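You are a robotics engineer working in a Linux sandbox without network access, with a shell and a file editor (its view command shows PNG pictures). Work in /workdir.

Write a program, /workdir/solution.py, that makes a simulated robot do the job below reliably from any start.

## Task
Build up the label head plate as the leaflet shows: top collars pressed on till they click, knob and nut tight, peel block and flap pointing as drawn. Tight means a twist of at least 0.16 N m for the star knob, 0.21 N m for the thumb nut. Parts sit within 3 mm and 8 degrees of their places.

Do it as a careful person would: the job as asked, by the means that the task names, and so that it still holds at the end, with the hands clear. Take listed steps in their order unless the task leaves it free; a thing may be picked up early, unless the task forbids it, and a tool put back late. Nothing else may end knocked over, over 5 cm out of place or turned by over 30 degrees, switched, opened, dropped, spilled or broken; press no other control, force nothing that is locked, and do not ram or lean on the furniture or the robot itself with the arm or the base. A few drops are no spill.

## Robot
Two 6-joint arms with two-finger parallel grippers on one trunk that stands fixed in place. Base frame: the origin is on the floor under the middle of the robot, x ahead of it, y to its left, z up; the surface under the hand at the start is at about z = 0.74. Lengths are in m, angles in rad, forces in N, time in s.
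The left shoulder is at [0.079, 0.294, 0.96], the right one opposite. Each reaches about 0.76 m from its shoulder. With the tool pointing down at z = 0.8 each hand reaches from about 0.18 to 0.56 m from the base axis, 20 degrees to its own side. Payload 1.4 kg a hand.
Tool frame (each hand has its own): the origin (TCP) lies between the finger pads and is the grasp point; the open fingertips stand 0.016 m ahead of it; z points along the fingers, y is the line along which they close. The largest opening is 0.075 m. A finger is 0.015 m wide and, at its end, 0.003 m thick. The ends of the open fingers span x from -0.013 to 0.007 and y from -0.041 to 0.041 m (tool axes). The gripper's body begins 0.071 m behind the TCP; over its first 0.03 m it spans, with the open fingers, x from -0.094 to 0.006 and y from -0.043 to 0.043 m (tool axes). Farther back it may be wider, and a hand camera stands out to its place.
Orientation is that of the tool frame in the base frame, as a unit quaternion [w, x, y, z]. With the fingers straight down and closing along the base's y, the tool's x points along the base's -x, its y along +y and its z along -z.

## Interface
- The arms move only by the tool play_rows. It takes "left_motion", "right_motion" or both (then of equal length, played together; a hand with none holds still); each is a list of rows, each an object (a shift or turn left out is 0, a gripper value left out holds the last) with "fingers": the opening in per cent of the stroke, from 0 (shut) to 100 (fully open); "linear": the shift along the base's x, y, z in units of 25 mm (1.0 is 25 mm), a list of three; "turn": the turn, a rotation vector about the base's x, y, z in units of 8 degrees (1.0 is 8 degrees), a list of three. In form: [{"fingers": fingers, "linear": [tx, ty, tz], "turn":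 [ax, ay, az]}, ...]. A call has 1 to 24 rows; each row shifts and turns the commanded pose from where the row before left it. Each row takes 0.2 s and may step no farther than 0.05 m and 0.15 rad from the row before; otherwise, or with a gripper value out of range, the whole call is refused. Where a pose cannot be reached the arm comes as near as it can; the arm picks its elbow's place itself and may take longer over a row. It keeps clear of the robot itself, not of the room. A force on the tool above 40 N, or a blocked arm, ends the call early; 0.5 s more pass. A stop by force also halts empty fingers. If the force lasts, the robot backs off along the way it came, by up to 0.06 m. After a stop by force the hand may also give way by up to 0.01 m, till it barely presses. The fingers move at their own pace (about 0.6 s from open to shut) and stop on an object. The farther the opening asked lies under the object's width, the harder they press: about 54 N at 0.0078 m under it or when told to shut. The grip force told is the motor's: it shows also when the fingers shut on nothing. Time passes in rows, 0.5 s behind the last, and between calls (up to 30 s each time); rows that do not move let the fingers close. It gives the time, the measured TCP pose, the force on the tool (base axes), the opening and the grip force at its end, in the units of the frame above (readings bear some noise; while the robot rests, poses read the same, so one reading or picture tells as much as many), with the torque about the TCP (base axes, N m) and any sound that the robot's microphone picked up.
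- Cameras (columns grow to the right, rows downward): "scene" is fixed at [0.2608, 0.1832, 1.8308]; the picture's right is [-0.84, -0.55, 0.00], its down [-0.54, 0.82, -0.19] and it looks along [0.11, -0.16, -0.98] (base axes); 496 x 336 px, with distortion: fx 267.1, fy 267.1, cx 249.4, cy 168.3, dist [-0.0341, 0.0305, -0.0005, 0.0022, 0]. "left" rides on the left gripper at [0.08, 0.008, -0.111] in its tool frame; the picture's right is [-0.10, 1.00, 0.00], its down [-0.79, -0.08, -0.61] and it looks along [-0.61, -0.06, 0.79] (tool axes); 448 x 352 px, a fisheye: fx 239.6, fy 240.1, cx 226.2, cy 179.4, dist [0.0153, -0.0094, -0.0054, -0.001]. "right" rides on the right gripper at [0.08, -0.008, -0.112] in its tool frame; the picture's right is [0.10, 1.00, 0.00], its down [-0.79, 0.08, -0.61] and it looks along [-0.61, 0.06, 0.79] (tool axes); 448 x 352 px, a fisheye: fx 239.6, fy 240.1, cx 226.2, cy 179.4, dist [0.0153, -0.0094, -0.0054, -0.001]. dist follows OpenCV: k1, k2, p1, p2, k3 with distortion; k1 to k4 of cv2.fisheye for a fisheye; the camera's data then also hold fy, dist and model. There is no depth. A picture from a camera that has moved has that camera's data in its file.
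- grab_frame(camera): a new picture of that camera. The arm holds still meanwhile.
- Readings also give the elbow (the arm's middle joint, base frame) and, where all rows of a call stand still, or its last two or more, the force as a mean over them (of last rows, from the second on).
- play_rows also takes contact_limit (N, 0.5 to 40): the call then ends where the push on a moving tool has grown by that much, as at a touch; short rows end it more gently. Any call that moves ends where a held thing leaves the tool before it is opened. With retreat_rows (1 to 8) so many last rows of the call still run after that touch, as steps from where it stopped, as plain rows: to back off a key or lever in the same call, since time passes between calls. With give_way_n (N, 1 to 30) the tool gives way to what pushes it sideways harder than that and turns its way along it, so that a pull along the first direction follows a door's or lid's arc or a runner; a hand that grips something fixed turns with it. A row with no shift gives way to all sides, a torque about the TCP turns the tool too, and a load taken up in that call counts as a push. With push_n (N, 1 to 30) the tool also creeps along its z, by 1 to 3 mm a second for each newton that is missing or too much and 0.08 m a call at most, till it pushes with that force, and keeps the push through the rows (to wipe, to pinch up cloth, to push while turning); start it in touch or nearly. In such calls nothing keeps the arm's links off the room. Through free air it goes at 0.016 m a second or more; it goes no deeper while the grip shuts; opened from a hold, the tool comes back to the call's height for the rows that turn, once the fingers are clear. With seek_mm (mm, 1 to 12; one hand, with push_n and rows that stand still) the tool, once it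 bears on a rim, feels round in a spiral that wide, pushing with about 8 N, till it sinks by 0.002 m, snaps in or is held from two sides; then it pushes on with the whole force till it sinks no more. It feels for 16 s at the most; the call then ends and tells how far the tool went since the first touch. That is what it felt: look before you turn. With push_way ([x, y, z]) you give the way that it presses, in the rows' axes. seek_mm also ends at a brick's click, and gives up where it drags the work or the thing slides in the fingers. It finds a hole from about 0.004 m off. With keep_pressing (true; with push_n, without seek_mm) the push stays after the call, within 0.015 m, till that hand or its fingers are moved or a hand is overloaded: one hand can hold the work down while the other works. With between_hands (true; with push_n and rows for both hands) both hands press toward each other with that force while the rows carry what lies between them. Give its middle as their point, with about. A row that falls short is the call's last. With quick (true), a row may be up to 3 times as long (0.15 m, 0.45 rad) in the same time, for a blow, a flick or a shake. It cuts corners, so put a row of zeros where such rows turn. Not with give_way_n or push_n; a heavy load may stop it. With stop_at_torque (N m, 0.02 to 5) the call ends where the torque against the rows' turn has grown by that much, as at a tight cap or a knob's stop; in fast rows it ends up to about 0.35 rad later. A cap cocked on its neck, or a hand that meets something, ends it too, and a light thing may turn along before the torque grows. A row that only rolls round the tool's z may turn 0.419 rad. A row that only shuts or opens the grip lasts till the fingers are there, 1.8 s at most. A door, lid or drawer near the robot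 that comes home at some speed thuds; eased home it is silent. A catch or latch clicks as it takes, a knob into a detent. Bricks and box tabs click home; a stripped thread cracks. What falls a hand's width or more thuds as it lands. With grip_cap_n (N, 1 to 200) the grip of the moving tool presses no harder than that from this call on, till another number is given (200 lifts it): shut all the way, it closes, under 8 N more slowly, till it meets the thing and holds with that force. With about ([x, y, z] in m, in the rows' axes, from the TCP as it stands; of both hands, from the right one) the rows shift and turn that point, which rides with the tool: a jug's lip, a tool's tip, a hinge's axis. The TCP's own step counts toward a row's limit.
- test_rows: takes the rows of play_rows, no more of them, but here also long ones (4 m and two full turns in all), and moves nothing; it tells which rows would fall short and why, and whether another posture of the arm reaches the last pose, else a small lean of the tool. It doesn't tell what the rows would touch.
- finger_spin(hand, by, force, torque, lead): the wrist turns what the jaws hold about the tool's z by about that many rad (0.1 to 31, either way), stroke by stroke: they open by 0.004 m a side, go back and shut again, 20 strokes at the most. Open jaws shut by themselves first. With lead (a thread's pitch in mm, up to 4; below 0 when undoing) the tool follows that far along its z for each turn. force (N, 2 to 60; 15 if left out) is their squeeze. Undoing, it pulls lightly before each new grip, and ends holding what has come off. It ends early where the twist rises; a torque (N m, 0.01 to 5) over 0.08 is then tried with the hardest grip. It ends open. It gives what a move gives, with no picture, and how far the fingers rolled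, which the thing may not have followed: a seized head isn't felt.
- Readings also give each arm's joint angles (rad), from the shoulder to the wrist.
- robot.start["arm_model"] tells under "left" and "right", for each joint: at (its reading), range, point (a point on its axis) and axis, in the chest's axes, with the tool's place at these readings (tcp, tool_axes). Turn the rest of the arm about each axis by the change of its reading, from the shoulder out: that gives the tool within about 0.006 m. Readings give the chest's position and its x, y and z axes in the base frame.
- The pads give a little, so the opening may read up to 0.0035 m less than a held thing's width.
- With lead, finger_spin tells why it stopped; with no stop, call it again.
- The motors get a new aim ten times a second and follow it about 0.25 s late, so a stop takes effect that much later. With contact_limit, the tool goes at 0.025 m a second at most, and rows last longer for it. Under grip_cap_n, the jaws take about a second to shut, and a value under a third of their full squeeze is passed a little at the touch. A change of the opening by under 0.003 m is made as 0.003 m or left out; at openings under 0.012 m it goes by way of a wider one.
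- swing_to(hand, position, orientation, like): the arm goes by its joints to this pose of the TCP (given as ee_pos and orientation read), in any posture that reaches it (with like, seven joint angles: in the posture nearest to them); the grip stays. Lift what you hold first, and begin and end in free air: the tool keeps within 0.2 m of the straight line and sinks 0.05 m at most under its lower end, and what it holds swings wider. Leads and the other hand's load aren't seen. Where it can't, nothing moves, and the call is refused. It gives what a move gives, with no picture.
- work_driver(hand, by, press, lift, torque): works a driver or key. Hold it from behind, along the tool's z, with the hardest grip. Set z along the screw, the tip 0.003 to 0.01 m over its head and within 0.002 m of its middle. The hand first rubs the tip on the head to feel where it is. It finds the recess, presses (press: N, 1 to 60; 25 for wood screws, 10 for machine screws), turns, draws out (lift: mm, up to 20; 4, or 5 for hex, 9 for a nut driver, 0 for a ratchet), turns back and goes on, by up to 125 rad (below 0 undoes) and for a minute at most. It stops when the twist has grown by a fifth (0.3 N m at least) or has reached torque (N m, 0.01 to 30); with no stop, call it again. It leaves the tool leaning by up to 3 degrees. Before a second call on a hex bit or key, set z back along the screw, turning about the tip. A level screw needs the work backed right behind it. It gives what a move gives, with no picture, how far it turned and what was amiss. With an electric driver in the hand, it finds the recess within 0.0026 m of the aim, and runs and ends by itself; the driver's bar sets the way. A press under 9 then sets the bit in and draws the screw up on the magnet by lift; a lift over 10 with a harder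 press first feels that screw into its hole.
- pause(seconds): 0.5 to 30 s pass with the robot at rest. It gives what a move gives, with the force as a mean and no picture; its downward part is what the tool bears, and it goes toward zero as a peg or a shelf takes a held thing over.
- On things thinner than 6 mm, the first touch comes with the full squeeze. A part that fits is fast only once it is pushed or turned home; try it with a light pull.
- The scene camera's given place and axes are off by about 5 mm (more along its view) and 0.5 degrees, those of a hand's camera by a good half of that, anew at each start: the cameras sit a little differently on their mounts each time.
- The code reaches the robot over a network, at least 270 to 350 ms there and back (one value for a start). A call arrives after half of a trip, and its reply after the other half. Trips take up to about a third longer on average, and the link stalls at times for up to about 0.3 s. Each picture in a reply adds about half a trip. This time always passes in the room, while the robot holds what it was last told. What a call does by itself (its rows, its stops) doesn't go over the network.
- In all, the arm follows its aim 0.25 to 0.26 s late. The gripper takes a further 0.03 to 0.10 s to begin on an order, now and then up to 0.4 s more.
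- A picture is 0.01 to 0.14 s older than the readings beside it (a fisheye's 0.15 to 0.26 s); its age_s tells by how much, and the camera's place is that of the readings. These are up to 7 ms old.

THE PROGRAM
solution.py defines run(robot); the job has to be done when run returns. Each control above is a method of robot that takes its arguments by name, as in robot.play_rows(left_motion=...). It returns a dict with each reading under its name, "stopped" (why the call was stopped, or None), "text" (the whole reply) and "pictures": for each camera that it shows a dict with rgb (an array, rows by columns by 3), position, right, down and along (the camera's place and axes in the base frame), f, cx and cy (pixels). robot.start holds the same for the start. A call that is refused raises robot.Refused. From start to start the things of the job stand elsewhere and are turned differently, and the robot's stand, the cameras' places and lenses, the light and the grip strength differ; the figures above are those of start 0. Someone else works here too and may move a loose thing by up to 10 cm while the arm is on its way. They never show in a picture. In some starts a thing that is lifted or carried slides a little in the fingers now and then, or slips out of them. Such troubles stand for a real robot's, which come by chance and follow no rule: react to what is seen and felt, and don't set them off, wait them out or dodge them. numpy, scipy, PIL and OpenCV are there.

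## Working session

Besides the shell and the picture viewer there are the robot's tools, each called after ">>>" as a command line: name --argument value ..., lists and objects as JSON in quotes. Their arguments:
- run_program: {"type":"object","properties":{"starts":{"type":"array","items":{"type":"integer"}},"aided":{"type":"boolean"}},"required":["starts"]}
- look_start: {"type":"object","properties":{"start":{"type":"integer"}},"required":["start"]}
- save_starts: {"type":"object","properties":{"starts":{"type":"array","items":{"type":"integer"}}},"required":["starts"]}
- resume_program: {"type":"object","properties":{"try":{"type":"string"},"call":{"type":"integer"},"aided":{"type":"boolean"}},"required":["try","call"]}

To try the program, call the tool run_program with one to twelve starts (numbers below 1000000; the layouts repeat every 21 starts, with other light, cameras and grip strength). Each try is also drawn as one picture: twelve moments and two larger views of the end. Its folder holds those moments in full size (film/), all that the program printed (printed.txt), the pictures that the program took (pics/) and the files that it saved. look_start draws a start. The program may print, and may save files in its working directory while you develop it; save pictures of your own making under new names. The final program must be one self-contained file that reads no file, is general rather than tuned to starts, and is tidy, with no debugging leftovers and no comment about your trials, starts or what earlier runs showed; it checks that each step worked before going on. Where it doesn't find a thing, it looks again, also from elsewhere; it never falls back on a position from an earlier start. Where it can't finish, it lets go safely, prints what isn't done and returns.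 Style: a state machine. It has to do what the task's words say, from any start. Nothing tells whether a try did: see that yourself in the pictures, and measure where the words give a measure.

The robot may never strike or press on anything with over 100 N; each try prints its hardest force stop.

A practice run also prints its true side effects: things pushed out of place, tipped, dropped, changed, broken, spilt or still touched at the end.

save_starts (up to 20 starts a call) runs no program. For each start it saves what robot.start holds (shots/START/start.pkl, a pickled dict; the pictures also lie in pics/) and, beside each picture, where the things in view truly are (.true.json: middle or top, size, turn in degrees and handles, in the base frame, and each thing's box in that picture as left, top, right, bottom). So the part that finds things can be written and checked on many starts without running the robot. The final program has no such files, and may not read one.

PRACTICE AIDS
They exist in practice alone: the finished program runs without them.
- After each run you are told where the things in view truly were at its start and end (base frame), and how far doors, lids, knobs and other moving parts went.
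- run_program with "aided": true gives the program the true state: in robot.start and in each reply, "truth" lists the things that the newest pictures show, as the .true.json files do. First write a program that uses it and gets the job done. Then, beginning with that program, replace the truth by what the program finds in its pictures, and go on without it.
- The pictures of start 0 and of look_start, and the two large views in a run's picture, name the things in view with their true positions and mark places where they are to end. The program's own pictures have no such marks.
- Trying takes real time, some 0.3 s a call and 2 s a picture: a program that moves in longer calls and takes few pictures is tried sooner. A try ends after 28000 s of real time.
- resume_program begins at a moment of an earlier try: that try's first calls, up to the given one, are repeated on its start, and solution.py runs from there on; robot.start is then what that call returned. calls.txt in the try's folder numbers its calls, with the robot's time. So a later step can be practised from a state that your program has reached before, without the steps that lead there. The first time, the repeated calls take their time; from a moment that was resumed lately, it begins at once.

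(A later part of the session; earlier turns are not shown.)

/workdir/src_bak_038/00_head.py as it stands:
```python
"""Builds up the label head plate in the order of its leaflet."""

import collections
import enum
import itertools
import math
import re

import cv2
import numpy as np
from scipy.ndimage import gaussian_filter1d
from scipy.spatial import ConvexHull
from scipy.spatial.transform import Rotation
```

```bash
cd /workdir && cat src/00_head.py src/10_geometry.py src/20_belief.py src/30_shapes.py
```

```text
"""Builds up the label head plate in the order of its leaflet."""

import collections
import copy
import enum
import itertools
import math
import re

import cv2
import numpy as np
from scipy.ndimage import gaussian_filter1d
from scipy.spatial import ConvexHull
from scipy.spatial.transform import Rotation

# ----------------------------------------------------------------------------------------------
# Geometry
# ----------------------------------------------------------------------------------------------

MM = 0.001
DEG = math.pi / 180
UP = np.array([0.0, 0.0, 1.0])
TOOL_DOWN = np.diag([-1.0, 1.0, -1.0])


def rotation(vector):
    return cv2.Rodrigues(np.asarray(vector, float))[0]


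def rotation_vector(matrix):
    return Rotation.from_matrix(matrix).as_rotvec()


def wrap(angle, period=2 * math.pi):
    return (angle + period / 2) % period - period / 2


def unit(vectors):
    return vectors / np.maximum(np.linalg.norm(vectors, axis=-1, keepdims=True), 1e-12)


def direction(angle):
    return np.array([math.cos(angle), math.sin(angle), 0.0])


def bearing(vector):
    return math.atan2(vector[1], vector[0])


def angle_between(first, second):
    return math.acos(np.clip(unit(first) @ unit(second), -1, 1))


class Pose:
    """A rigid placement: rotation matrix R and position p."""

    def __init__(self, R, p):
        self.R, self.p = np.array(R, float), np.array(p, float)

    @classmethod
    def level(cls, position, yaw=0.0):
        return cls(rotation(UP * yaw), position)

    @classmethod
    def tool(cls, position, heading, tilt=0.0, roll=0.0):
        """Fingers down, their tips leaning by tilt towards heading, away from the camera, and by roll to the left."""
        return cls(rotation(UP * heading) @ rotation([roll, 0, 0]) @ rotation([0, -tilt, 0]) @ TOOL_DOWN, position)

    def __matmul__(self, other):
        return Pose(self.R @ other.R, self.R @ other.p + self.p)

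    def inverse(self):
        return Pose(self.R.T, -self.R.T @ self.p)

    def apply(self, points):
        return np.asarray(points) @ self.R.T + self.p

    def local(self, points):
        return (np.asarray(points) - self.p) @ self.R

    def shifted(self, shift):
        return Pose(self.R, self.p + shift)

    def raised(self, height):
        return self.shifted(UP * height)

    def turned(self, point, vector):
        """Turned by the rotation vector about the point."""
        return Pose(rotation(vector), point) @ self.shifted(-point)

    def nudged(self, twist):
        return Pose(rotation(twist[3:]) @ self.R, self.p + twist[:3])

    def twist_to(self, other):
        return np.r_[other.p - self.p, rotation_vector(other.R @ self.R.T)]

    @property
    def yaw(self):
        return bearing(self.R[:, 0])

    @property
    def lean(self):
        return angle_between(self.R[:, 2], UP)


class Solid:
    """A convex volume around the given corners."""

    def __init__(self, corners):
        self.corners = np.asarray(corners, float)
        planes = np.unique(ConvexHull(self.corners).equations.round(6), axis=0)
        self.normals, self.offsets = planes[:, :3], planes[:, 3]

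    def distance(self, points):
        """A lower bound of each point's distance; negative inside."""
        return (points @ self.normals.T + self.offsets).max(axis=-1)

    def hides(self, eye, points, margin):
        """Whether the volume, grown by margin, lies between the eye and each point."""
        start = self.normals @ eye + self.offsets - margin
        slope = (points - eye) @ self.normals.T
        crossing = -start / np.where(np.abs(slope) < 1e-12, 1e-12, slope)
        enter = np.where(slope < 0, crossing, 0.0).max(axis=-1)
        leave = np.where(slope >= 0, crossing, 1.0).min(axis=-1)
        return np.maximum(enter, 0.0) < np.minimum(leave, 1.0)


class Chain:
    """Nominal kinematics of one arm: a turret, three parallel pitch joints, a yaw and a roll."""

    JOINTS = [0, 1, 3, 4, 5, 6]

    def __init__(self, model, chest):
        self.zero = np.array(model["at"])[self.JOINTS]
        self.limits = np.array(model["range"])[self.JOINTS]
        self.points = chest.apply(np.array(model["point"])[self.JOINTS])
        self.axes = unit(np.array(model["axis"])[self.JOINTS] @ chest.R.T)
        axes = Rotation.from_matrix(np.array(model["tool_axes"]).T).as_matrix()
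        self.tool = chest @ Pose(axes, model["tcp"])
        self.base = self.points[0]
        self.outward = np.cross(self.axes[1], UP)
        wrist = self.points[5] + self.axes[5] * ((self.points[4] - self.points[5]) @ self.axes[5])
        self.wrist_in_tool = self.tool.local(wrist)
        flat = [complex((p - self.base) @ self.outward, p[2]) for p in (*self.points[1:4], wrist)]
        self.shoulder = flat[0]
        self.links = np.diff(flat)
        self.wrist_zero = self._wrist_angles(self.tool.R, self.outward)

    def frames(self, joints):
        """The tool's pose, and each joint's point and axis."""
        link, points, axes = Pose(np.eye(3), np.zeros(3)), [], []
        for point, axis, angle in zip(self.points, self.axes, joints - self.zero):
            points.append(link.apply(point))
            axes.append(link.R @ axis)
            turn = rotation(axis * angle)
            link = link @ Pose(turn, point - turn @ point)
        return link @ self.tool, np.array(points), np.array(axes)

    def forward(self, joints):
        return self.frames(joints)[0]

    @staticmethod
    def _wrist_angles(R, outward):
        """Pitch, sideways swing and roll of the tool relative to the arm's plane."""
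        across = np.cross(UP, outward)
        along = R[:, 2]
        return np.array([math.atan2(along @ outward, -along[2]),
                         math.asin(np.clip(along @ across, -1, 1)),
                         math.atan2(R[:, 0] @ across, R[:, 1] @ across)])

    def solve(self, pose):
        """Elbow-up joint angles for a pose, and the stretch that is left (below 0: out of reach)."""
        wrist = pose.apply(self.wrist_in_tool) - self.base * [1, 1, 0]
        outward = unit(wrist * [1, 1, 0])
        pitch, swing, roll = self._wrist_angles(pose.R, outward) - self.wrist_zero
        span = complex(wrist @ outward, wrist[2]) - self.shoulder - self.links[2] * np.exp(1j * pitch)
        upper, fore = np.abs(self.links[:2])
        spare = upper + fore - abs(span)
        rise = math.acos(np.clip((upper ** 2 + abs(span) ** 2 - fore ** 2) / (2 * upper * abs(span)), -1, 1))
        upper_link = span / abs(span) * np.exp(1j * rise) * upper
        first = np.angle(upper_link / self.links[0])
        second = np.angle((span - upper_link) / self.links[1])
        signs = np.sign([self.axes[0] @ UP, -1, -1, -1, self.axes[4] @ self.outward,
                         self.axes[5] @ self.tool.R[:, 2]])
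        change = [wrap(bearing(outward) - bearing(self.outward)), first, second - first, pitch - second,
                  swing, roll]
        joints = self.zero + signs * change
        joints[5] = wrap(joints[5])
        return joints, spare

    def limited(self, joints):
        return np.clip(joints, self.limits[:, 0] + 2.5 * DEG, self.limits[:, 1] - 2.5 * DEG)

    def room(self, joints):
        """The least angle to a joint's stop."""
        return min((joints - self.limits[:, 0]).min(), (self.limits[:, 1] - joints).min())


# ----------------------------------------------------------------------------------------------
# Belief: one Kalman filter over the arms' calibration and the poses of all things
# ----------------------------------------------------------------------------------------------

def spread(across, vertical, lean, yaw):
    """Standard deviations of a pose, given in mm and degrees."""
    return np.array([across * MM, across * MM, vertical * MM, lean * DEG, lean * DEG, yaw * DEG])


class Variable:
    """Six numbers of the belief: a Pose or a vector."""

    def __init__(self, value, slot):
        self.value, self.slot = value, slot

    def set(self, origin, change):
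        self.value = origin.nudged(change) if isinstance(origin, Pose) else origin + change


class Belief:
    def __init__(self):
        self.variables = []
        self.covariance = np.zeros((0, 0))

    def new(self, value, sigma):
        size = len(self.covariance)
        variable = Variable(value, slice(size, size + 6))
        self.variables.append(variable)
        self.covariance = np.pad(self.covariance, (0, 6))
        self.loosen(variable, sigma)
        return variable

    def loosen(self, variable, sigma):
        self.covariance[variable.slot, variable.slot] += np.diag(np.square(sigma))

    def fade(self, variable, kept, sigma):
        """Keeps only a share of each number's past; the rest is new and unknown by sigma."""
        self.covariance[variable.slot] *= kept[:, None]
        self.covariance[:, variable.slot] *= kept
        self.loosen(variable, sigma * np.sqrt(1 - kept ** 2))

    def reset(self, variable, value, sigma):
        variable.value = value
        self.fade(variable, np.zeros(6), sigma)

    def redefine(self, variable, function, inputs):
        """Makes the variable stand for a pose that is a function of other variables."""
        jacobian = self.jacobian(function, inputs)
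        variable.value = function()
        self.covariance[variable.slot] = jacobian @ self.covariance
        self.covariance[:, variable.slot] = self.covariance @ jacobian.T

    def jacobian(self, function, inputs, step=1e-5):
        jacobian, pose = np.zeros((6, len(self.covariance))), function()
        for variable in inputs:
            origin = variable.value
            for column, change in enumerate(np.eye(6) * step, variable.slot.start):
                variable.set(origin, change)
                jacobian[:, column] = pose.twist_to(function()) / step
            variable.value = origin
        return jacobian

    def uncertainty(self, function, inputs):
        jacobian = self.jacobian(function, inputs)
        return jacobian @ self.covariance @ jacobian.T

    def fuse(self, function, inputs, measured, information, slope=np.zeros(6)):
        """Takes in a measurement of a pose, whose cost is quadratic in the twist from `measured`."""
        origins = [variable.value for variable in self.variables]
        change = np.zeros(len(self.covariance))
        for _ in range(2):
            jacobian = self.jacobian(function, inputs)
            shared = self.covariance @ jacobian.T
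            gain = shared @ np.linalg.inv(np.eye(6) + information @ jacobian @ shared)
            change = -gain @ (slope + information @ (measured.twist_to(function()) - jacobian @ change))
            for variable, origin in zip(self.variables, origins):
                variable.set(origin, change[variable.slot])
        self.covariance -= gain @ information @ shared.T
        self.covariance = (self.covariance + self.covariance.T) / 2


class Thing:
    """A rigid thing that stands free, sits on another thing or is held by an arm. Its `merit` is below 1
    as long as it is known from a single picture."""

    def __init__(self, shape, belief):
        self.shape, self.belief = shape, belief
        self.variable = belief.new(Pose.level(np.zeros(3)), np.zeros(6))
        self.parent = None
        self.found, self.merit = False, 0.0

    @property
    def pose(self):
        return self.parent.pose @ self.variable.value if self.parent else self.variable.value

    @property
    def inputs(self):
        return {self.variable} | (self.parent.inputs if self.parent else set())

    def put(self, pose, sigma, parent=None, merit=1.0):
        self.parent, self.found, self.merit = parent, True, merit
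        self.belief.reset(self.variable, pose, sigma)

    def attach(self, parent):
        """Hands the thing over to another parent, right where it is."""
        if parent:
            self.belief.redefine(self.variable, lambda: parent.pose.inverse() @ self.pose,
                                 self.inputs | parent.inputs)
        else:
            self.belief.redefine(self.variable, lambda: self.pose, self.inputs)
        self.parent = parent

    def loosen(self, sigma):
        self.belief.loosen(self.variable, sigma)

    def constrain(self, pose, sigma):
        """Takes in what is known of the pose in the parent's frame; an infinite sigma leaves it open."""
        self.belief.fuse(lambda: self.variable.value, {self.variable}, pose, np.diag(1 / np.square(sigma)))


# ----------------------------------------------------------------------------------------------
# Shapes (sizes in mm; a part's origin is under the middle of its hole, the plate's on its top face)
# ----------------------------------------------------------------------------------------------

TABLE = 0.740
TRAY_FLOOR = TABLE + 4 * MM
TRAY_RIM = TABLE + 14 * MM
PLATE_TOP = TABLE + 15 * MM
TIPPED = 7 * DEG


def circle(diameter, x=0.0, y=0.0, sides=28):
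    angles = np.arange(sides) * 2 * math.pi / sides
    return np.c_[np.cos(angles), np.sin(angles)] * diameter / 2 / math.cos(math.pi / sides) + [x, y]


def star(radius, swell, lobes, sides=40):
    angles = np.arange(sides) * 2 * math.pi / sides
    return np.c_[np.cos(angles), np.sin(angles)] * (radius + swell * np.cos(lobes * angles))[:, None]


def rectangle(length, width, x=0.0, y=0.0):
    return np.array([[-1, -1], [1, -1], [1, 1], [-1, 1]]) * [length / 2, width / 2] + [x, y]


def at_height(points, height):
    return np.c_[points[:, :2], np.full(len(points), height)]


def trace(corners, spacing):
    """Evenly spaced points on a counter-clockwise polygon, with their outward normals."""
    points, normals = [], []
    for start, end in zip(corners, np.roll(corners, -1, axis=0)):
        count = max(1, round(np.linalg.norm(end - start) / spacing))
        points += [start + (end - start) * (k + 0.5) / count for k in range(count)]
        normals += [np.cross(unit(end - start), UP)] * count
    return np.array(points), np.array(normals)


def ring_edges(points, normals, soft):
    return points, normals, np.cross(UP, normals), np.full(len(points), soft)


class Prism(Solid):
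    def __init__(self, outline, low, high, bevel=0.0, spacing=2.5):
        outline = np.asarray(outline, float) * MM
        self.low, self.high, self.bevel = low * MM, high * MM, bevel * MM
        self.top = at_height(outline, self.high)
        super().__init__(np.r_[self.top, at_height(outline, self.low)])
        self.rim, self.outward = trace(self.top, spacing * MM)
        self.side_normals = np.cross(unit(np.roll(self.top, -1, axis=0) - self.top), UP)
        self.levels = np.arange(self.low + spacing * MM, self.high - spacing * MM / 2, spacing * MM)

    def edges(self, eye, creases):
        """Points, outward normals and tangents of the edges that show, and which are bevels seen face on."""
        found = []
        for level, way in ((self.high, UP), (self.low, -UP)):
            rim = at_height(self.rim, level)
            frontal, above = ((eye - rim) * self.outward).sum(axis=1), (eye - rim) @ way
            side, end, bevel = frontal > 0, above > 0, frontal + above > 0
            outline = rim - self.bevel * np.where((bevel != end)[:, None], self.outward, way)
            middle = rim - self.bevel * (self.outward + way) / 2
            found += [ring_edges(outline[side != end], self.outward[side != end], False),
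                      ring_edges(middle[side & end & creases], self.outward[side & end & creases], True)]
        front = ((eye - self.top) * self.side_normals).sum(axis=1) > 0
        for k in np.flatnonzero(front != np.roll(front, 1)):
            count = len(self.levels)
            normal = unit(self.side_normals[k] + self.side_normals[k - 1])
            found.append((np.c_[np.tile(self.top[k, :2], (count, 1)), self.levels],
                          np.tile(normal, (count, 1)), np.tile(UP, (count, 1)), np.zeros(count, bool)))
        return map(np.concatenate, zip(*found))


class Shape:
    """Prisms with holes in their underside, and the same in their top unless `top_holes` are given. It looks the
    same after a turn by `period`, and upside down if `reversible`. `colour` is its brightness, warmth and
    greenness relative to the table; the lowest prism may have a `foot_colour` of its own. The outline of a
    `faint` shape hardly shows on its tray."""

    def __init__(self, name, prisms, holes=(), top_holes=None, period=0.0, colour=None, foot_colour=None,
                 reversible=False, faint=False, extras=()):
        self.name, self.prisms, self.period = name, prisms, period * DEG
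        self.colour, self.foot_colour, self.faint = colour, foot_colour, faint
        self.reversible, self.oblong = reversible, period == 360
        self.solids = prisms + list(extras)
        self.height = max(prism.high for prism in prisms)
        ends = (holes, 0.0), (holes if top_holes is None else top_holes, self.height - prisms[-1].bevel / 2)
        self.bottom_holes, self.top_holes = ([ring_edges(*trace(at_height(hole * MM, level), 2 * MM), True)
                                              for hole in outlines] for outlines, level in ends)
        self.corners = np.vstack([solid.corners for solid in self.solids])
        self.surface = np.vstack([at_height(prism.rim[::2], level) for prism in self.solids
                                  for level in np.arange(prism.high, max(prism.low, -MM), -10 * MM)])
        self.middle = (self.corners.min(axis=0) + self.corners.max(axis=0)) / 2
        self.radius = np.linalg.norm(self.corners[:, :2], axis=1).max()
        self.half_diagonal = np.linalg.norm(self.corners - self.middle, axis=1).max()
        self.mass_centre = np.average([prism.corners.mean(axis=0) for prism in prisms], axis=0,
                                      weights=[ConvexHull(prism.corners).volume for prism in prisms])

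    def underside(self, pose):
        return pose.apply(self.corners)[:, 2].min()

    def lying(self, attitude, point):
        """The pose in which the shape, turned to this attitude, rests on the point."""
        pose = Pose(attitude, point - attitude @ self.middle)
        return pose.raised(point[2] - self.underside(pose))

    def mass_height(self, attitude):
        """How high the centre of mass is when the shape touches the ground in this attitude."""
        return ((self.mass_centre - self.corners) @ attitude[2]).max()

    def level_attitudes(self, step, flipped=False):
        """The upright attitudes whose outlines differ by about `step`, and if asked those upside down."""
        period = math.pi if self is PLATE else self.period
        yaws = np.linspace(0, period, max(1, round(period / max(step / self.radius, 6 * DEG))), False)
        rolls = [0, math.pi][:1 + (flipped and not self.reversible)]
        return Rotation.from_euler("ZX", list(itertools.product(yaws, rolls))).as_matrix()

    def tipped_attitudes(self):
        """A grid of the other ways in which it may come to lie."""
        if self.oblong:
            return Rotation.from_euler("ZYX", list(itertools.product(
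                range(0, 360, round(0.6 / self.radius)), (-12, 0, 12), range(0, 180 if self.reversible else 360, 45))),
                degrees=True).as_matrix()
        return Rotation.from_euler("ZXZ", [
            (yaw, lean, spin) for lean in range(18, 91 if self.reversible else 163, 18)
            for yaw in np.linspace(0, 360, 1 + round(20 * math.sin(lean * DEG)), False)
            for spin in ((0, 24, 48) if self is STAR_KNOB else (0,))], degrees=True).as_matrix()

    def edges(self, eye):
        found = self.top_holes * bool(eye[2] > self.height) + self.bottom_holes * bool(eye[2] < 0)
        for prism in self.prisms:
            points, normals, tangents, soft = prism.edges(eye, self is not PLATE)
            shown = np.ones(len(points), bool)
            for other in self.solids:
                if other is not prism:
                    beside = at_height(points + normals * MM, 0) + UP * np.clip(
                        points[:, 2:], prism.low + MM, prism.high - MM)
                    shown &= ~other.hides(eye, points, -0.2 * MM) & (other.distance(beside) > 0)
            found.append((points[shown], normals[shown], tangents[shown], soft[shown]))
        return map(np.concatenate, zip(*found))


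POSTS = [(-118, 46), (-78, -42), (-22, 46)]
PIN, STUD, FLAP_POST, SHAFT = (-4, -44), (50, -44), (116, -44), (92, 42)
DIGITS = [(-91.2, 28.8), (-51.3, -61.1), (4.8, 27.4)]
BRASS = (-0.18, 0.46, 0.02)

PLATE = Shape("plate", [Prism(rectangle(300, 170), -10, 0, spacing=5)], period=360, extras=[
    *(Prism(circle(10, *post, sides=8), 0, 53) for post in POSTS),
    Prism(circle(8, *PIN, sides=8), 0, 25.5), Prism(circle(8, *STUD, sides=8), 0, 33),
    Prism(rectangle(8, 8, *FLAP_POST), 0, 29.5),
    Prism(rectangle(12, 12, *SHAFT), 0, 33), Prism(circle(8, *SHAFT, sides=8), 33, 53)])
FLAT_COLLAR = Shape("flat collar", [Prism(circle(36.2), 0, 12, bevel=0.5)], [circle(10.6, sides=16)],
                    colour=(0.72, 0.08, -0.09), reversible=True)
GUIDE_ROLLER = Shape("guide roller", [Prism(circle(23), 0, 26, bevel=0.5)], [circle(10.6, sides=16)],
                     colour=(-1.05, 0.04, -0.09), reversible=True)
CLIP_COLLAR = Shape("clip-on collar", [Prism(circle(36), 0, 5), Prism(circle(22), 5, 19, bevel=0.6)],
                    [circle(10.6, sides=16)], [], colour=(0.55, 0.08, -0.09))
DRIVE_ROLLER = Shape("drive roller", [Prism(circle(44), 0, 34)], [rectangle(13, 13)],
                     period=90, colour=(0.0, -0.41, -0.01), reversible=True)
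CLAMP_DISC = Shape("clamp disc", [Prism(circle(34.3), 0, 9, bevel=0.65)], [circle(8.8, sides=16)],
                   colour=(0.36, 0.06, -0.08), reversible=True, faint=True)
STAR_KNOB = Shape("star knob", [Prism(circle(17.8), 0, 7, bevel=0.8), Prism(star(17, 2, 5), 7, 19, bevel=0.55)],
                  [circle(9, sides=16)], [circle(11.3, sides=16)], period=72,
                  colour=(-0.75, 0.07, -0.09), foot_colour=BRASS)
PEEL_BLOCK = Shape("peel block",
                   [Prism([(-18, -12.25), (89.5, -12.25), (89.5, -6), (68, 12.25), (-18, 12.25)], 0, 18)],
                   [circle(8.4, sides=16), circle(8.4, 54, sides=16)], period=360, colour=(0.04, 0.10, -0.09))
THUMB_NUT = Shape("thumb nut", [Prism(circle(16), 0, 6), Prism(circle(27.3), 6, 16)], [circle(9, sides=16)],
                  colour=BRASS)
FLAP = Shape("flap", [Prism(rectangle(40.5, 3, 30.25), 1, 25), Prism(circle(21.9), 0, 26, bevel=0.5)],
             [rectangle(8.5, 8.5)], period=360, colour=(0.15, 0.25, -0.11), reversible=True)

FINGER = np.array([(7, 0, 16), (7, 3, 16), (-5, 0, 16), (-5, 3, 16), (7, 25, -54), (7, 25, -70), (7, 0, -70),
                   (-60, 0, -60), (-60, 25, -60), (-20, 0, -3)]) * MM
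FINGERS = [Solid(FINGER), Solid(FINGER * [1, -1, 1])]
PALM = Solid(np.array([(x, side * y, z) for x in (-94, 8) for side in (-1, 1)
                       for y, z in ((46, -64), (62, -170))]) * MM)
HAND_CAMERA = Solid(np.array([(x, y, z) for x in (62, 100) for y in (-22, 22) for z in (-102, -140)]) * MM)
PAD = np.array([0, 0, 10]) * MM


def hand_solids(tool, gap):
    half = tool.R[:, 1] * gap / 2
    return [(FINGERS[0], tool.shifted(half)), (FINGERS[1], tool.shifted(-half)), (PALM, tool)]


def fingers_low(tool, gap):
    """The height of the lowest point of the fingers."""
    return min(pose.apply(solid.corners)[:, 2].min() for solid, pose in hand_solids(tool, gap)[:2])


def grip_at(point, heading, tilt=0.0, roll=0.0):
    """The tool's pose with the ends of its pads on both sides of the point."""
    tool = Pose.tool(point, heading, tilt, roll)
    return tool.shifted(-tool.R @ PAD)


class Grip:
    """Where a shape is taken, what the opening then reads, the headings that suit it (None: any), and how
    high the fingertips stay over its underside."""

    def __init__(self, x, height, width, headings=None, clearance=1.5):
        self.point, self.width, self.clearance = np.array([x, 0, height]) * MM, width * MM, clearance * MM
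        self.headings = headings and np.array(headings) * DEG

    def moved(self, shift):
        """The same grip, `shift` mm farther along the part."""
        grip = copy.copy(self)
        grip.point = self.point + [shift * MM, 0, 0]
        return grip


GRIPS = {FLAT_COLLAR: Grip(0, 8, 34.3), GUIDE_ROLLER: Grip(0, 17, 21.5), CLIP_COLLAR: Grip(0, 15, 20.8, clearance=8.5),
         DRIVE_ROLLER: Grip(0, 22, 42.8), CLAMP_DISC: Grip(0, 7.5, 32), STAR_KNOB: Grip(0, 13, 34.4),
         PEEL_BLOCK: Grip(27, 11, 23.6, [0, 180]), THUMB_NUT: Grip(0, 11, 26.5),
         FLAP: Grip(0, 16, 20.8, [0, 180, 12, -12, 160, -160, 144, -144])}


def tipped_grip(shape, pose, skew, shift):
    """A level grip across the widest prism of a tipped part, turned from square by `skew` degrees. An oblong
    part is only taken by its top, so that it will slide off the lower finger when the hand lies on its side."""
    prism = max(shape.prisms, key=lambda prism: np.ptp(prism.top[:, 1]))
    heading = skew + bearing(pose.R[:, 0 if shape.oblong else 2]) / DEG
    closing, upward = direction((heading + 90) * DEG) @ pose.R, pose.R[2]
    heading -= pose.yaw / DEG * shape.oblong
    spans = shape.corners @ closing
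    grip = Grip(GRIPS[shape].point[0] / MM + shift, (prism.low + prism.high) / 2 / MM, np.ptp(spans) / MM - 1.5,
                [heading, heading + 180] if shape.oblong or pose.lean < math.pi - TIPPED else None, 2.0)
    grip.point += closing * ((spans.min() + spans.max()) / 2 - grip.point @ closing)
    if shape.oblong:
        near = np.linalg.norm((prism.rim - grip.point)[:, :2], axis=1) < 15 * MM
        top = max((at_height(prism.rim[near], level) @ upward).max() for level in (prism.low, prism.high))
        grip.point += upward * max(0.0, top - 3 * MM - grip.point @ upward)
    return grip


class Step:
    """One step of the leaflet. The part meets posts at the heights `entries`, slides down to `rest`
    and ends at `seat`. `yaws` are the turns on the plate that are right (None: any). While it feels for
    a post, it rocks by `rocking` degrees for each millimetre that it circles."""

    def __init__(self, shape, place, entries, seat, rest=None, yaws=None, rocking=0.0, clicks=False, twist=None):
        self.shape, self.place, self.entries = shape, np.array([*place, 0]) * MM, np.array(entries) * MM
        self.seat, self.rest = seat * MM, (seat if rest is None else rest) * MM
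        self.any_yaw = yaws is None
        self.yaws = np.array(range(0, 360, 10) if yaws is None else yaws) * DEG
        self.rocking, self.clicks, self.twist = rocking * DEG / MM, clicks, twist

    def on_plate(self, height, yaw=0.0):
        return Pose.level(self.place + UP * height, yaw)


THREAD_PITCH = 1.25 * MM
LEAFLET = [*(Step(FLAT_COLLAR, post, [53], 0) for post in POSTS),
           *(Step(GUIDE_ROLLER, post, [53], 12) for post in POSTS),
           *(Step(CLIP_COLLAR, post, [53], 38, rest=39, clicks=True) for post in POSTS),
           Step(DRIVE_ROLLER, SHAFT, [53, 33], 0, yaws=[0, 90, 180, 270], rocking=2.5),
           Step(CLAMP_DISC, SHAFT, [53], 34),
           Step(STAR_KNOB, SHAFT, [53], 43, rest=51, twist=0.16),
           Step(PEEL_BLOCK, PIN, [33, 25.5], 0, yaws=[0], rocking=0.8),
           Step(THUMB_NUT, STUD, [33], 18, rest=25, twist=0.21),
           Step(FLAP, FLAP_POST, [29.5], 0, yaws=[0], rocking=2.5)]
```

```bash
cd /workdir && cat src/40_vision.py
```

```text
# ----------------------------------------------------------------------------------------------
# Vision: fitting a shape's edges to a hand camera's picture
# ----------------------------------------------------------------------------------------------

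FIT_FLOOR = np.diag(np.square(spread(0.15, 0.3, 0.05, 0.05)))
VIEW_DOUBT = np.diag(np.square(spread(0.8, 0.8, 1, 1)))
SIZE_DOUBT = 0.07
PATCH = np.array([[0, 0, 0], [2, 0, 0], [-2, 0, 0], [0, 2, 0], [0, -2, 0]]) * MM
PLATE_CONTRAST = np.array([-0.6, 1.35, -0.4])


def camera_pose(picture):
    axes = np.column_stack([picture["right"], picture["down"], picture["along"]])
    return Pose(Rotation.from_matrix(axes).as_matrix(), picture["position"])


def is_table(colours):
    return (colours @ [-1.0, 2.0, -1.0] > 0.055 * (colours.sum(axis=-1) + 20)) & (colours[..., 1] > colours[..., 0])


class View:
    """One fisheye picture. Points are given in the camera's frame."""

    def __init__(self, arm, picture):
        self.arm = arm
        self.image = np.asarray(picture["rgb"], np.float32)
        self.focal = np.array([picture["f"], picture["fy"]])
        self.centre = np.array([picture["cx"], picture["cy"]])
        self.warp = np.r_[1.0, picture["dist"]][::-1]
        self.joints, self.gap = arm.joints, arm.gap
        colours = cv2.blur(self.image, (5, 5))[::4, ::4].reshape(-1, 3)
        self.table_colour = np.median(colours[is_table(colours)] if is_table(colours).any() else colours, axis=0)

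    @property
    def camera(self):
        """Where the picture was taken, by all that is known now."""
        return self.arm.pose_at(self.joints) @ self.arm.mount.value

    def project(self, points):
        off_axis = np.maximum(np.hypot(points[..., 0], points[..., 1]), 1e-9)
        angle = np.minimum(np.arctan2(off_axis, points[..., 2]), 1.3)
        scale = angle * np.polyval(self.warp, angle ** 2) / off_axis
        return points[..., :2] * scale[..., None] * self.focal + self.centre

    def sample(self, pixels):
        grid = pixels.astype(np.float32).reshape(len(pixels), -1, 2)
        colours = cv2.remap(self.image, grid, None, cv2.INTER_LINEAR, borderMode=cv2.BORDER_REPLICATE)
        return colours.reshape(*pixels.shape[:-1], 3)

    def colour_miss(self, colours, wanted):
        """How unlike the wanted colour the colours are; up to 1 counts as alike."""
        red, green, blue = np.moveaxis(np.log((colours + 5) / (self.table_colour + 5)), -1, 0)
        seen = np.stack([(red + green + blue) / 3, (red - blue) / 2, (2 * green - red - blue) / 4], axis=-1)
        return np.linalg.norm((seen - wanted) / [0.6, 0.1 + 0.3 * abs(wanted[1]), 0.08], axis=-1)

    def framed(self, pixels, border=4):
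        size = np.array(self.image.shape[1::-1])
        inside = ((pixels > border) & (pixels < size - 1 - border)).all(axis=-1)
        return inside & (np.linalg.norm((pixels - self.centre) / self.focal, axis=-1) < 1.0)

    def shows(self, points, things=(), margin=1.5 * MM):
        """Whether each point is in the picture, with neither the hand nor the things before it."""
        shown = self.framed(self.project(points))
        solids = hand_solids(self.arm.mount.value.inverse(), self.gap)
        to_camera = self.camera.inverse()
        solids += [(solid, pose) for thing in things for pose in [to_camera @ thing.pose]
                   for solid in thing.shape.solids]
        for solid, pose in solids:
            shown &= ~solid.hides(pose.local(np.zeros(3)), pose.local(points), margin)
        return shown

    def find_edges(self, pixels, normals, soft, reach, contrast):
        """How far along its normal the likeliest edge lies from each pixel, and how strong it is.

        A soft edge may show as a step or as a line."""
        steps = np.arange(-reach - 3, reach + 3.1, 0.5)
        sideways = normals[:, None, None, ::-1] * [1, -1] * np.array([-1.0, 0.0, 1.0])[:, None]
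        lines = pixels[:, None, None] + normals[:, None, None] * steps[:, None, None] + sideways
        colours = self.sample(lines).mean(axis=2)
        change = 2 * gaussian_filter1d(colours, 1.5, axis=1, order=1)
        strength = np.linalg.norm(change, axis=2) / math.sqrt(3) if contrast is None else change @ contrast
        if soft.any():
            slope, curve = (gaussian_filter1d(colours[soft], 2.0, axis=1, order=k, truncate=6) for k in (1, 2))
            strength[soft] = 2 * np.sqrt((slope ** 2 + (1.6 * curve) ** 2).mean(axis=2))
        before, middle, after = strength[:, 5:-7], strength[:, 6:-6], strength[:, 7:-5]
        peaks = np.where((middle >= before) & (middle > after), np.maximum(middle, 0), 0)
        best = np.arange(len(pixels)), (np.sqrt(peaks) / (1 + (steps[6:-6] / reach) ** 2)).argmax(axis=1)
        bend = np.minimum(before[best] - 2 * middle[best] + after[best], -1e-6)
        return steps[6:-6][best[1]] + np.clip(0.25 * (before[best] - after[best]) / bend, -0.5, 0.5), peaks[best]


class Fit:
    """The pose of a shape in the camera's frame that suits both the picture and a prior guess."""

    def __init__(self, view, shape, guess, covariance, reaches, others=(), may_lean=False):
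        self.view, self.shape, self.pose = view, shape, guess
        self.turns = np.eye(3) if may_lean or shape is PLATE else np.outer(*[view.camera.R[2]] * 2)
        self.information, self.slope = np.zeros((6, 6)), np.zeros(6)
        self.count, self.share, self.quality, self.surprise = 0, 0.0, 0.0, 0.0
        for reach in reaches:
            if not self._match(reach, others):
                self.quality = 0.0
                return
            for _ in range(3):
                self._weigh(0.12 * reach + 0.05)
                away = guess.twist_to(self.pose)
                goal = covariance @ np.linalg.solve(np.eye(6) + self.information @ covariance,
                                                    self.information @ away - self.slope)
                self.pose = guess.nudged(goal)
        misses = self._weigh(0.4)
        away = guess.twist_to(self.pose)
        self.surprise = math.sqrt(away @ np.linalg.solve(covariance + self.doubt, away))
        self.quality = np.average(self.strong & (np.abs(misses) < 0.8 + 0.5 * self.soft), weights=1 - 0.6 * self.soft)

    def _match(self, reach, others):
        points, outward, tangents, soft = self.shape.edges(self.pose.local(np.zeros(3)))
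        shown = self.view.shows(self.pose.apply(points), others)
        self.expected = shown.sum()
        if self.shape is PLATE and reach < 3 and shown.any():
            patches = (self.pose.apply(points + side * outward)[:, None] + PATCH for side in (-7 * MM, 7 * MM))
            within, beyond = (self.view.sample(self.view.project(patch)).mean(axis=1) for patch in patches)
            shown &= is_table(beyond) & (is_table(within) | ((beyond - within) @ PLATE_CONTRAST > 12))
        self.count, self.share = shown.sum(), shown.mean()
        if self.count < 12:
            return False
        self.points, self.soft = points[shown], soft[shown]
        pixels, beside, ahead = (self.view.project(self.pose.apply(self.points + offset * 0.1 * MM))
                                 for offset in (0, outward[shown], tangents[shown]))
        self.normals = unit(ahead - pixels)[:, ::-1] * [1, -1]
        self.normals *= np.sign(((beside - pixels) * self.normals).sum(axis=1))[:, None]
        contrast = PLATE_CONTRAST if self.shape is PLATE else None
        offsets, strength = self.view.find_edges(pixels, self.normals, self.soft, reach, contrast)
        self.edges = pixels + self.normals * offsets[:, None]
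        self.strong = (strength > 2.0) & self.view.framed(self.edges)
        self.trust = self.strong * strength / (strength + 4.0) * (1 - 0.6 * self.soft)
        return True

    def _weigh(self, scale):
        points = self.pose.apply(self.points)
        misses, *moved = (((self.view.project(points + shift) - self.edges) * self.normals).sum(axis=1)
                          for shift in (0, *np.eye(3) * 1e-5))
        gradient = (np.column_stack(moved) - misses[:, None]) / 1e-5
        rows = np.c_[gradient, np.cross(points - self.pose.p, gradient) @ self.turns]
        weights = self.trust / (scale ** 2 + misses ** 2)
        self.information, self.slope = rows.T @ (rows * weights[:, None]), rows.T @ (misses * weights)
        return misses

    @property
    def doubt(self):
        """The error that more edge points would not lessen, most of it in the distance told by size."""
        depth = np.r_[self.pose.p * np.linalg.norm(self.pose.p), np.zeros(3)] * SIZE_DOUBT
        return FIT_FLOOR + np.outer(depth, depth) * (self.shape is not PLATE)

    @property
    def colour_miss(self):
        def miss(points, middle, wanted):
            inner = self.pose.apply(0.75 * points + 0.25 * middle)
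            return self.view.colour_miss(np.median(self.view.sample(self.view.project(inner)), axis=0), wanted)

        shape, foot = self.shape, self.shape.prisms[0]
        on_foot = foot.distance(self.points) < 0.5 * MM
        if shape.foot_colour is None or min(on_foot.sum(), (~on_foot).sum()) < 10:
            return miss(self.points, shape.middle, shape.colour)
        return (miss(self.points[on_foot], foot.corners.mean(axis=0), shape.foot_colour)
                + miss(self.points[~on_foot], shape.prisms[1].corners.mean(axis=0), shape.colour)) / 2

    @property
    def merit(self):
        """The quality, and more for a faint part if its hole shows dark in an even face."""
        if not self.shape.faint:
            return self.quality
        rings = (at_height(ring * MM, self.shape.height) for ring in (np.r_[circle(3), circle(6)], circle(22)))
        hole, face = (self.view.sample(self.view.project(self.pose.apply(ring))).mean(axis=1) for ring in rings)
        shows = np.percentile(hole, 25) < 0.66 * np.median(face) and np.std(face) < 0.1 * np.median(face)
        return self.quality + 0.18 * shows

    @property
    def good(self):
        if self.shape is PLATE:
            return self.quality > 0.86 and self.count > max(25, 0.35 * self.expected)
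        return self.merit > 0.5 and self.colour_miss < 1

    @property
    def plausible(self):
        """Good enough for a part that is known to be near: shade or glare may have changed its colour."""
        return bool(self.merit > 0.5 and self.colour_miss < 1.8)

    def fuse_into(self, thing):
        arm = self.view.arm
        damping = np.linalg.inv(np.eye(6) + self.information @ self.doubt)
        thing.belief.fuse(lambda: arm.camera.inverse() @ thing.pose, thing.inputs | arm.camera_inputs,
                          self.pose, damping @ self.information, damping @ self.slope)


def fit_near(view, shape, guess, covariance, others=(), may_lean=False):
    """Fits a shape near a pose in the camera's frame, searching as widely as that pose is unsure."""
    shift, turn = (math.sqrt(np.trace(block)) for block in (covariance[:3, :3], covariance[3:, 3:]))
    blur = (shift + turn * shape.radius / 2) / np.linalg.norm(guess.p) * view.focal[0]
    reaches = [reach for reach in (30, 20, 12, 7, 4) if reach < 2.5 * blur] + [2.5, 2]
    return Fit(view, shape, guess, covariance, reaches, others, may_lean)


def in_camera_axes(view, sigma, frame=None):
    """The covariance of a pose with these standard deviations along a frame's axes, or else the table's."""
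    axes = np.kron(np.eye(2), view.camera.R.T @ (frame.pose.R if frame else np.eye(3)))
    return axes @ np.diag(np.square(sigma)) @ axes.T


def fit_thing(view, thing, others=(), slack=np.zeros(6)):
    """Fits a thing where it is believed to be, or as far from there as the slack allows."""
    def relative():
        return view.arm.camera.inverse() @ thing.pose

    covariance = thing.belief.uncertainty(relative, thing.inputs | view.arm.camera_inputs)
    covariance += in_camera_axes(view, slack, thing.parent)
    return fit_near(view, thing.shape, relative(), covariance, others, slack[4] > 0 or thing.pose.lean > TIPPED)


class Overhead:
    """A picture's edges, redrawn on a level plane and sorted by their direction."""

    DIRECTIONS = 16

    def __init__(self, view, height, pitch, half, contrast=None):
        self.view, self.camera, self.height, self.pitch = view, view.camera, height, pitch
        self.size = 2 * round(half / pitch)
        self.corner = self.camera.p[:2] - half
        cells = np.moveaxis(np.mgrid[:self.size, :self.size], 0, -1)
        points = self.camera.local(self.points(cells.reshape(-1, 2)))
        self.image = cv2.GaussianBlur(view.sample(view.project(points).reshape(cells.shape)), (0, 0), 0.8)
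        self.shown = view.shows(points, margin=3 * MM).reshape(self.size, self.size)
        slopes = np.stack(np.gradient(self.image, axis=(0, 1)), axis=-1) * 100 / view.table_colour.mean()
        self.edges = []
        for angle in np.arange(self.DIRECTIONS) * 2 * math.pi / self.DIRECTIONS:
            along, across = (slopes @ direction(angle + turn)[:2] for turn in (0, math.pi / 2))
            if contrast is None:
                strength = (np.linalg.norm(along, axis=-1) - np.linalg.norm(across, axis=-1)) / math.sqrt(3)
            else:
                strength = along @ contrast - np.abs(across @ contrast)
            strength = np.maximum(cv2.dilate(strength.astype(np.float32), np.ones((3, 3))), 0) ** 2
            self.edges.append(np.where(self.shown, strength / (strength + 6), 0.2).astype(np.float32))

    def points(self, cells):
        return at_height(self.corner + cells * self.pitch, self.height)

    def match(self, shape, pose, reach):
        """How well the shape's edges agree with the picture when it is shifted by up to `reach` cells."""
        eye = self.camera.p
        points, outward, tangents, _ = shape.edges(pose.local(eye))
        chosen = np.linspace(0, len(points) - 1, min(len(points), 48)).astype(int)
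        rays = [pose.apply(points[chosen] + offset * MM) - eye for offset in (0, outward[chosen], tangents[chosen])]
        cells, beside, ahead = (((eye + ray * (self.height - eye[2]) / ray[:, 2:])[:, :2] - self.corner) / self.pitch
                                for ray in rays)
        normals = (ahead - cells)[:, ::-1] * [1, -1]
        normals *= np.sign(((beside - cells) * normals).sum(axis=1))[:, None]
        kinds = np.round(np.arctan2(normals[:, 1], normals[:, 0]) / (2 * math.pi) * self.DIRECTIONS).astype(int)
        cells = np.round(cells).astype(int) - reach
        side = 2 * reach + 1
        if cells.min() < 0 or cells.max() + side > self.size:
            return np.zeros((side, side))
        return sum(self.edges[kind][i:i + side, j:j + side] for kind, (i, j) in zip(kinds, cells)) / len(cells)

    def tiles(self, shape, side, centre, radius):
        """The middles of those squares around the centre in which the shape's colour shows."""
        alike = ((self.view.colour_miss(self.image, shape.colour) < 1) & self.shown).astype(np.float32)
        share = cv2.blur(alike, (round(side / self.pitch),) * 2, borderType=cv2.BORDER_CONSTANT)
        grid = np.mgrid[-8:9, -8:9].reshape(2, -1).T * side
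        middles = centre[:2] + grid[np.linalg.norm(grid, axis=1) < radius]
        cells = np.clip((middles - self.corner) / self.pitch, 0, self.size - 1).astype(int)
        return middles[share[cells[:, 0], cells[:, 1]] > 0.01]

    def guesses(self, shape, middles, side, count, attitudes=None):
        """The likeliest poses, with their scores, in the squares with these middles; upright ones by default."""
        if attitudes is None:
            attitudes = shape.level_attitudes(4 * self.pitch)
        reach, found = math.ceil(side / 2 / self.pitch), []
        for middle, attitude in itertools.product(at_height(middles, TRAY_FLOOR), attitudes):
            pose = shape.lying(attitude, middle)
            scores = self.match(shape, pose, reach)
            shift = (np.array(np.unravel_index(scores.argmax(), scores.shape)) - reach) * self.pitch
            found.append((scores.max(), pose.shifted(np.r_[shift, 0])))
        best = []
        for score, pose in sorted(found, key=lambda item: -item[0]):
            if len(best) < count and all(np.linalg.norm(pose.p - other.p) > 6 * self.pitch
                                         or pose.R[:, 2] @ other.R[:, 2] < 0.85 for _, other in best):
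                best.append((score, pose))
        return best


def digit_contrast(view, pose):
    """The contrast of the faintest post number that a plate at this pose would show."""
    patch = np.mgrid[-3:4, -3:4].reshape(2, -1).T * 2.0
    patches = [pose.apply(at_height((patch + digit) * MM, 0)) for digit in DIGITS]
    greys = [view.sample(view.project(points)).mean(axis=1) for points in patches if view.shows(points).all()]
    if len(greys) < 2:
        return 0.0
    return min(np.percentile(grey, 88) - np.percentile(grey, 10) for grey in greys) / view.table_colour.mean()


def sight_plate(view, others=(), expected_yaw=None):
    """Finds the plate anywhere in a picture. Its numbers tell its ends apart, unless its yaw is expected."""
    overhead = Overhead(view, PLATE_TOP, 4 * MM, 0.6, PLATE_CONTRAST)
    camera, half_turn = view.camera, Pose.level(np.zeros(3), math.pi)
    covariance = in_camera_axes(view, spread(8, 2, 0.5, 3) if view.arm.calibrated else spread(8, 10, 3, 3))
    for _, guess in overhead.guesses(PLATE, camera.p[None], 0.5, 3):
        fit = fit_near(view, PLATE, camera.inverse() @ guess.raised(PLATE_TOP - guess.p[2]), covariance, others)
        if fit.quality < 0.88 or fit.share < 0.55 or fit.count < 0.7 * fit.expected:
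            continue
        ways = [fit.pose, fit.pose @ half_turn]
        if expected_yaw is None:
            right = [digit_contrast(view, way) > 0.3 for way in ways]
        else:
            right = [abs(wrap((camera @ way).yaw - expected_yaw)) < 60 * DEG for way in ways]
        if sum(right) == 1:
            return fit_near(view, PLATE, ways[right.index(True)], covariance / 9, others)
    return None


def sight_parts(view, floor_at, centre, radius):
    """Fits of the upright parts around the centre; where several shapes suit one place, the best wins."""
    overhead, camera, rated = Overhead(view, TRAY_FLOOR + 10 * MM, 1.25 * MM, 0.36), view.camera, []
    covariance = in_camera_axes(view, spread(2, 1.5, 0, 5))
    for shape in GRIPS:
        middles = overhead.tiles(shape, 0.06, centre, radius)
        for score, guess in overhead.guesses(shape, middles, 0.06, 8):
            guess = guess.raised(floor_at(view, shape, guess) - TRAY_FLOOR)
            if score > 0.55:
                fit = fit_near(view, shape, camera.inverse() @ guess, covariance)
                if fit.good and fit.share > 0.7 and fit.merit + score > 1.35:
                    rated.append((fit.quality + 0.5 * score - 0.3 * fit.colour_miss, fit))
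    fits = []
    for _, fit in sorted(rated, key=lambda item: -item[0]):
        if not any(overlap(fit.shape, camera @ fit.pose, other.shape, camera @ other.pose) for other in fits):
            fits.append(fit)
    return fits


def suspects(view, floor_at, shape, centre, radius):
    """Rough poses at which the shape may lie around the centre, whichever way up."""
    overhead = Overhead(view, TRAY_FLOOR + 10 * MM, 1.25 * MM, 0.36)
    middles = overhead.tiles(shape, 0.09, centre, radius)
    for count, attitudes in ((10, shape.level_attitudes(5 * MM, True)), (30, shape.tipped_attitudes())):
        for score, pose in overhead.guesses(shape, middles, 0.09, count, attitudes):
            ray = overhead.camera.p - pose.apply(shape.middle)
            if score > 0.42:
                yield pose.shifted(ray / ray[2] * (floor_at(view, shape, pose) - TRAY_FLOOR))


def snapped(view, shape, pose, reach=10):
    """The pose in the camera's frame, shifted by up to `reach` pixels to where most of its edges find one."""
    points, _, tangents, _ = shape.edges(pose.local(np.zeros(3)))
    pixels, ahead = (view.project(pose.apply(points + offset * 0.1 * MM)) for offset in (0, tangents))
    normals = unit(ahead - pixels)[:, ::-1] * [1, -1]
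    steps = np.arange(-1.5 * reach - 2, 1.5 * reach + 2.1, 0.5)
    colours = view.sample(pixels[:, None] + normals[:, None] * steps[:, None])
    strength = np.linalg.norm(2 * gaussian_filter1d(colours, 2, axis=1, order=1), axis=2) / math.sqrt(3)
    shifts = np.mgrid[-reach:reach + 1, -reach:reach + 1].reshape(2, -1).T
    columns = np.round(2 * (normals @ shifts.T - steps[0])).astype(int)
    votes = np.take_along_axis(strength / (strength + 4), columns, axis=1).mean(axis=0)
    best = shifts[(votes - 0.1 * (shifts ** 2).sum(axis=1) / reach ** 2).argmax()]
    return pose.shifted(np.r_[best / view.focal, 0] * np.linalg.norm(pose.p))


def fit_across(views, shape, pose, others):
    """Fits a shape to several pictures, free to lean unless it is level. Gives a rating of about 1, and the pose."""
    level = abs(pose.R[2, 2]) > 0.9999
    depth = np.r_[unit(pose.p - views[0].camera.p) * 12 * MM, np.zeros(3)]
    covariance = np.diag(np.square(spread(3, 3, 0.1 if level else 9, 6))) + np.outer(depth, depth)
    for _ in range(2):
        ratings = []
        for view in views:
            camera = view.camera
            axes = np.kron(np.eye(2), camera.R)
            guess, doubt = camera.inverse() @ pose, axes.T @ (covariance + VIEW_DOUBT) @ axes
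            fit = fit_near(view, shape, guess, doubt, others, not level)
            if fit.quality < 0.85:
                near = Fit(view, shape, snapped(view, shape, guess), doubt, [2.5, 2], others, not level)
                fit = near if near.quality > fit.quality else fit
            if fit.share > 0.45 and fit.count >= 12:
                ratings.append(fit.merit - 0.3 * max(0.0, fit.colour_miss - 0.7))
                if ratings[0] < 0.5:
                    return 0.0, pose
                information = axes @ np.linalg.solve(np.eye(6) + fit.information @ fit.doubt, fit.information) @ axes.T
                miss = pose.twist_to(camera @ fit.pose)
                pose = pose.nudged(covariance @ np.linalg.solve(covariance + VIEW_DOUBT, miss))
                covariance = np.linalg.inv(np.linalg.inv(covariance)
                                           + np.linalg.solve(np.eye(6) + information @ VIEW_DOUBT, information))
        if len(ratings) < min(2, len(views)):
            return 0.0, pose
        covariance = covariance + VIEW_DOUBT
    return np.mean(ratings) + 0.06 * level, pose


def overlap(shape, pose, other_shape, other_pose):
    """Whether two shapes, seen from above, claim the same place."""
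    outline, other = pose.apply(shape.surface)[:, :2], other_pose.apply(other_shape.surface)[:, :2]
    hulls = [cv2.convexHull((points / MM).astype(np.float32)) for points in (outline, other)]
    return cv2.intersectConvexConvex(*hulls)[0] > 0.35 * min(map(cv2.contourArea, hulls))
```

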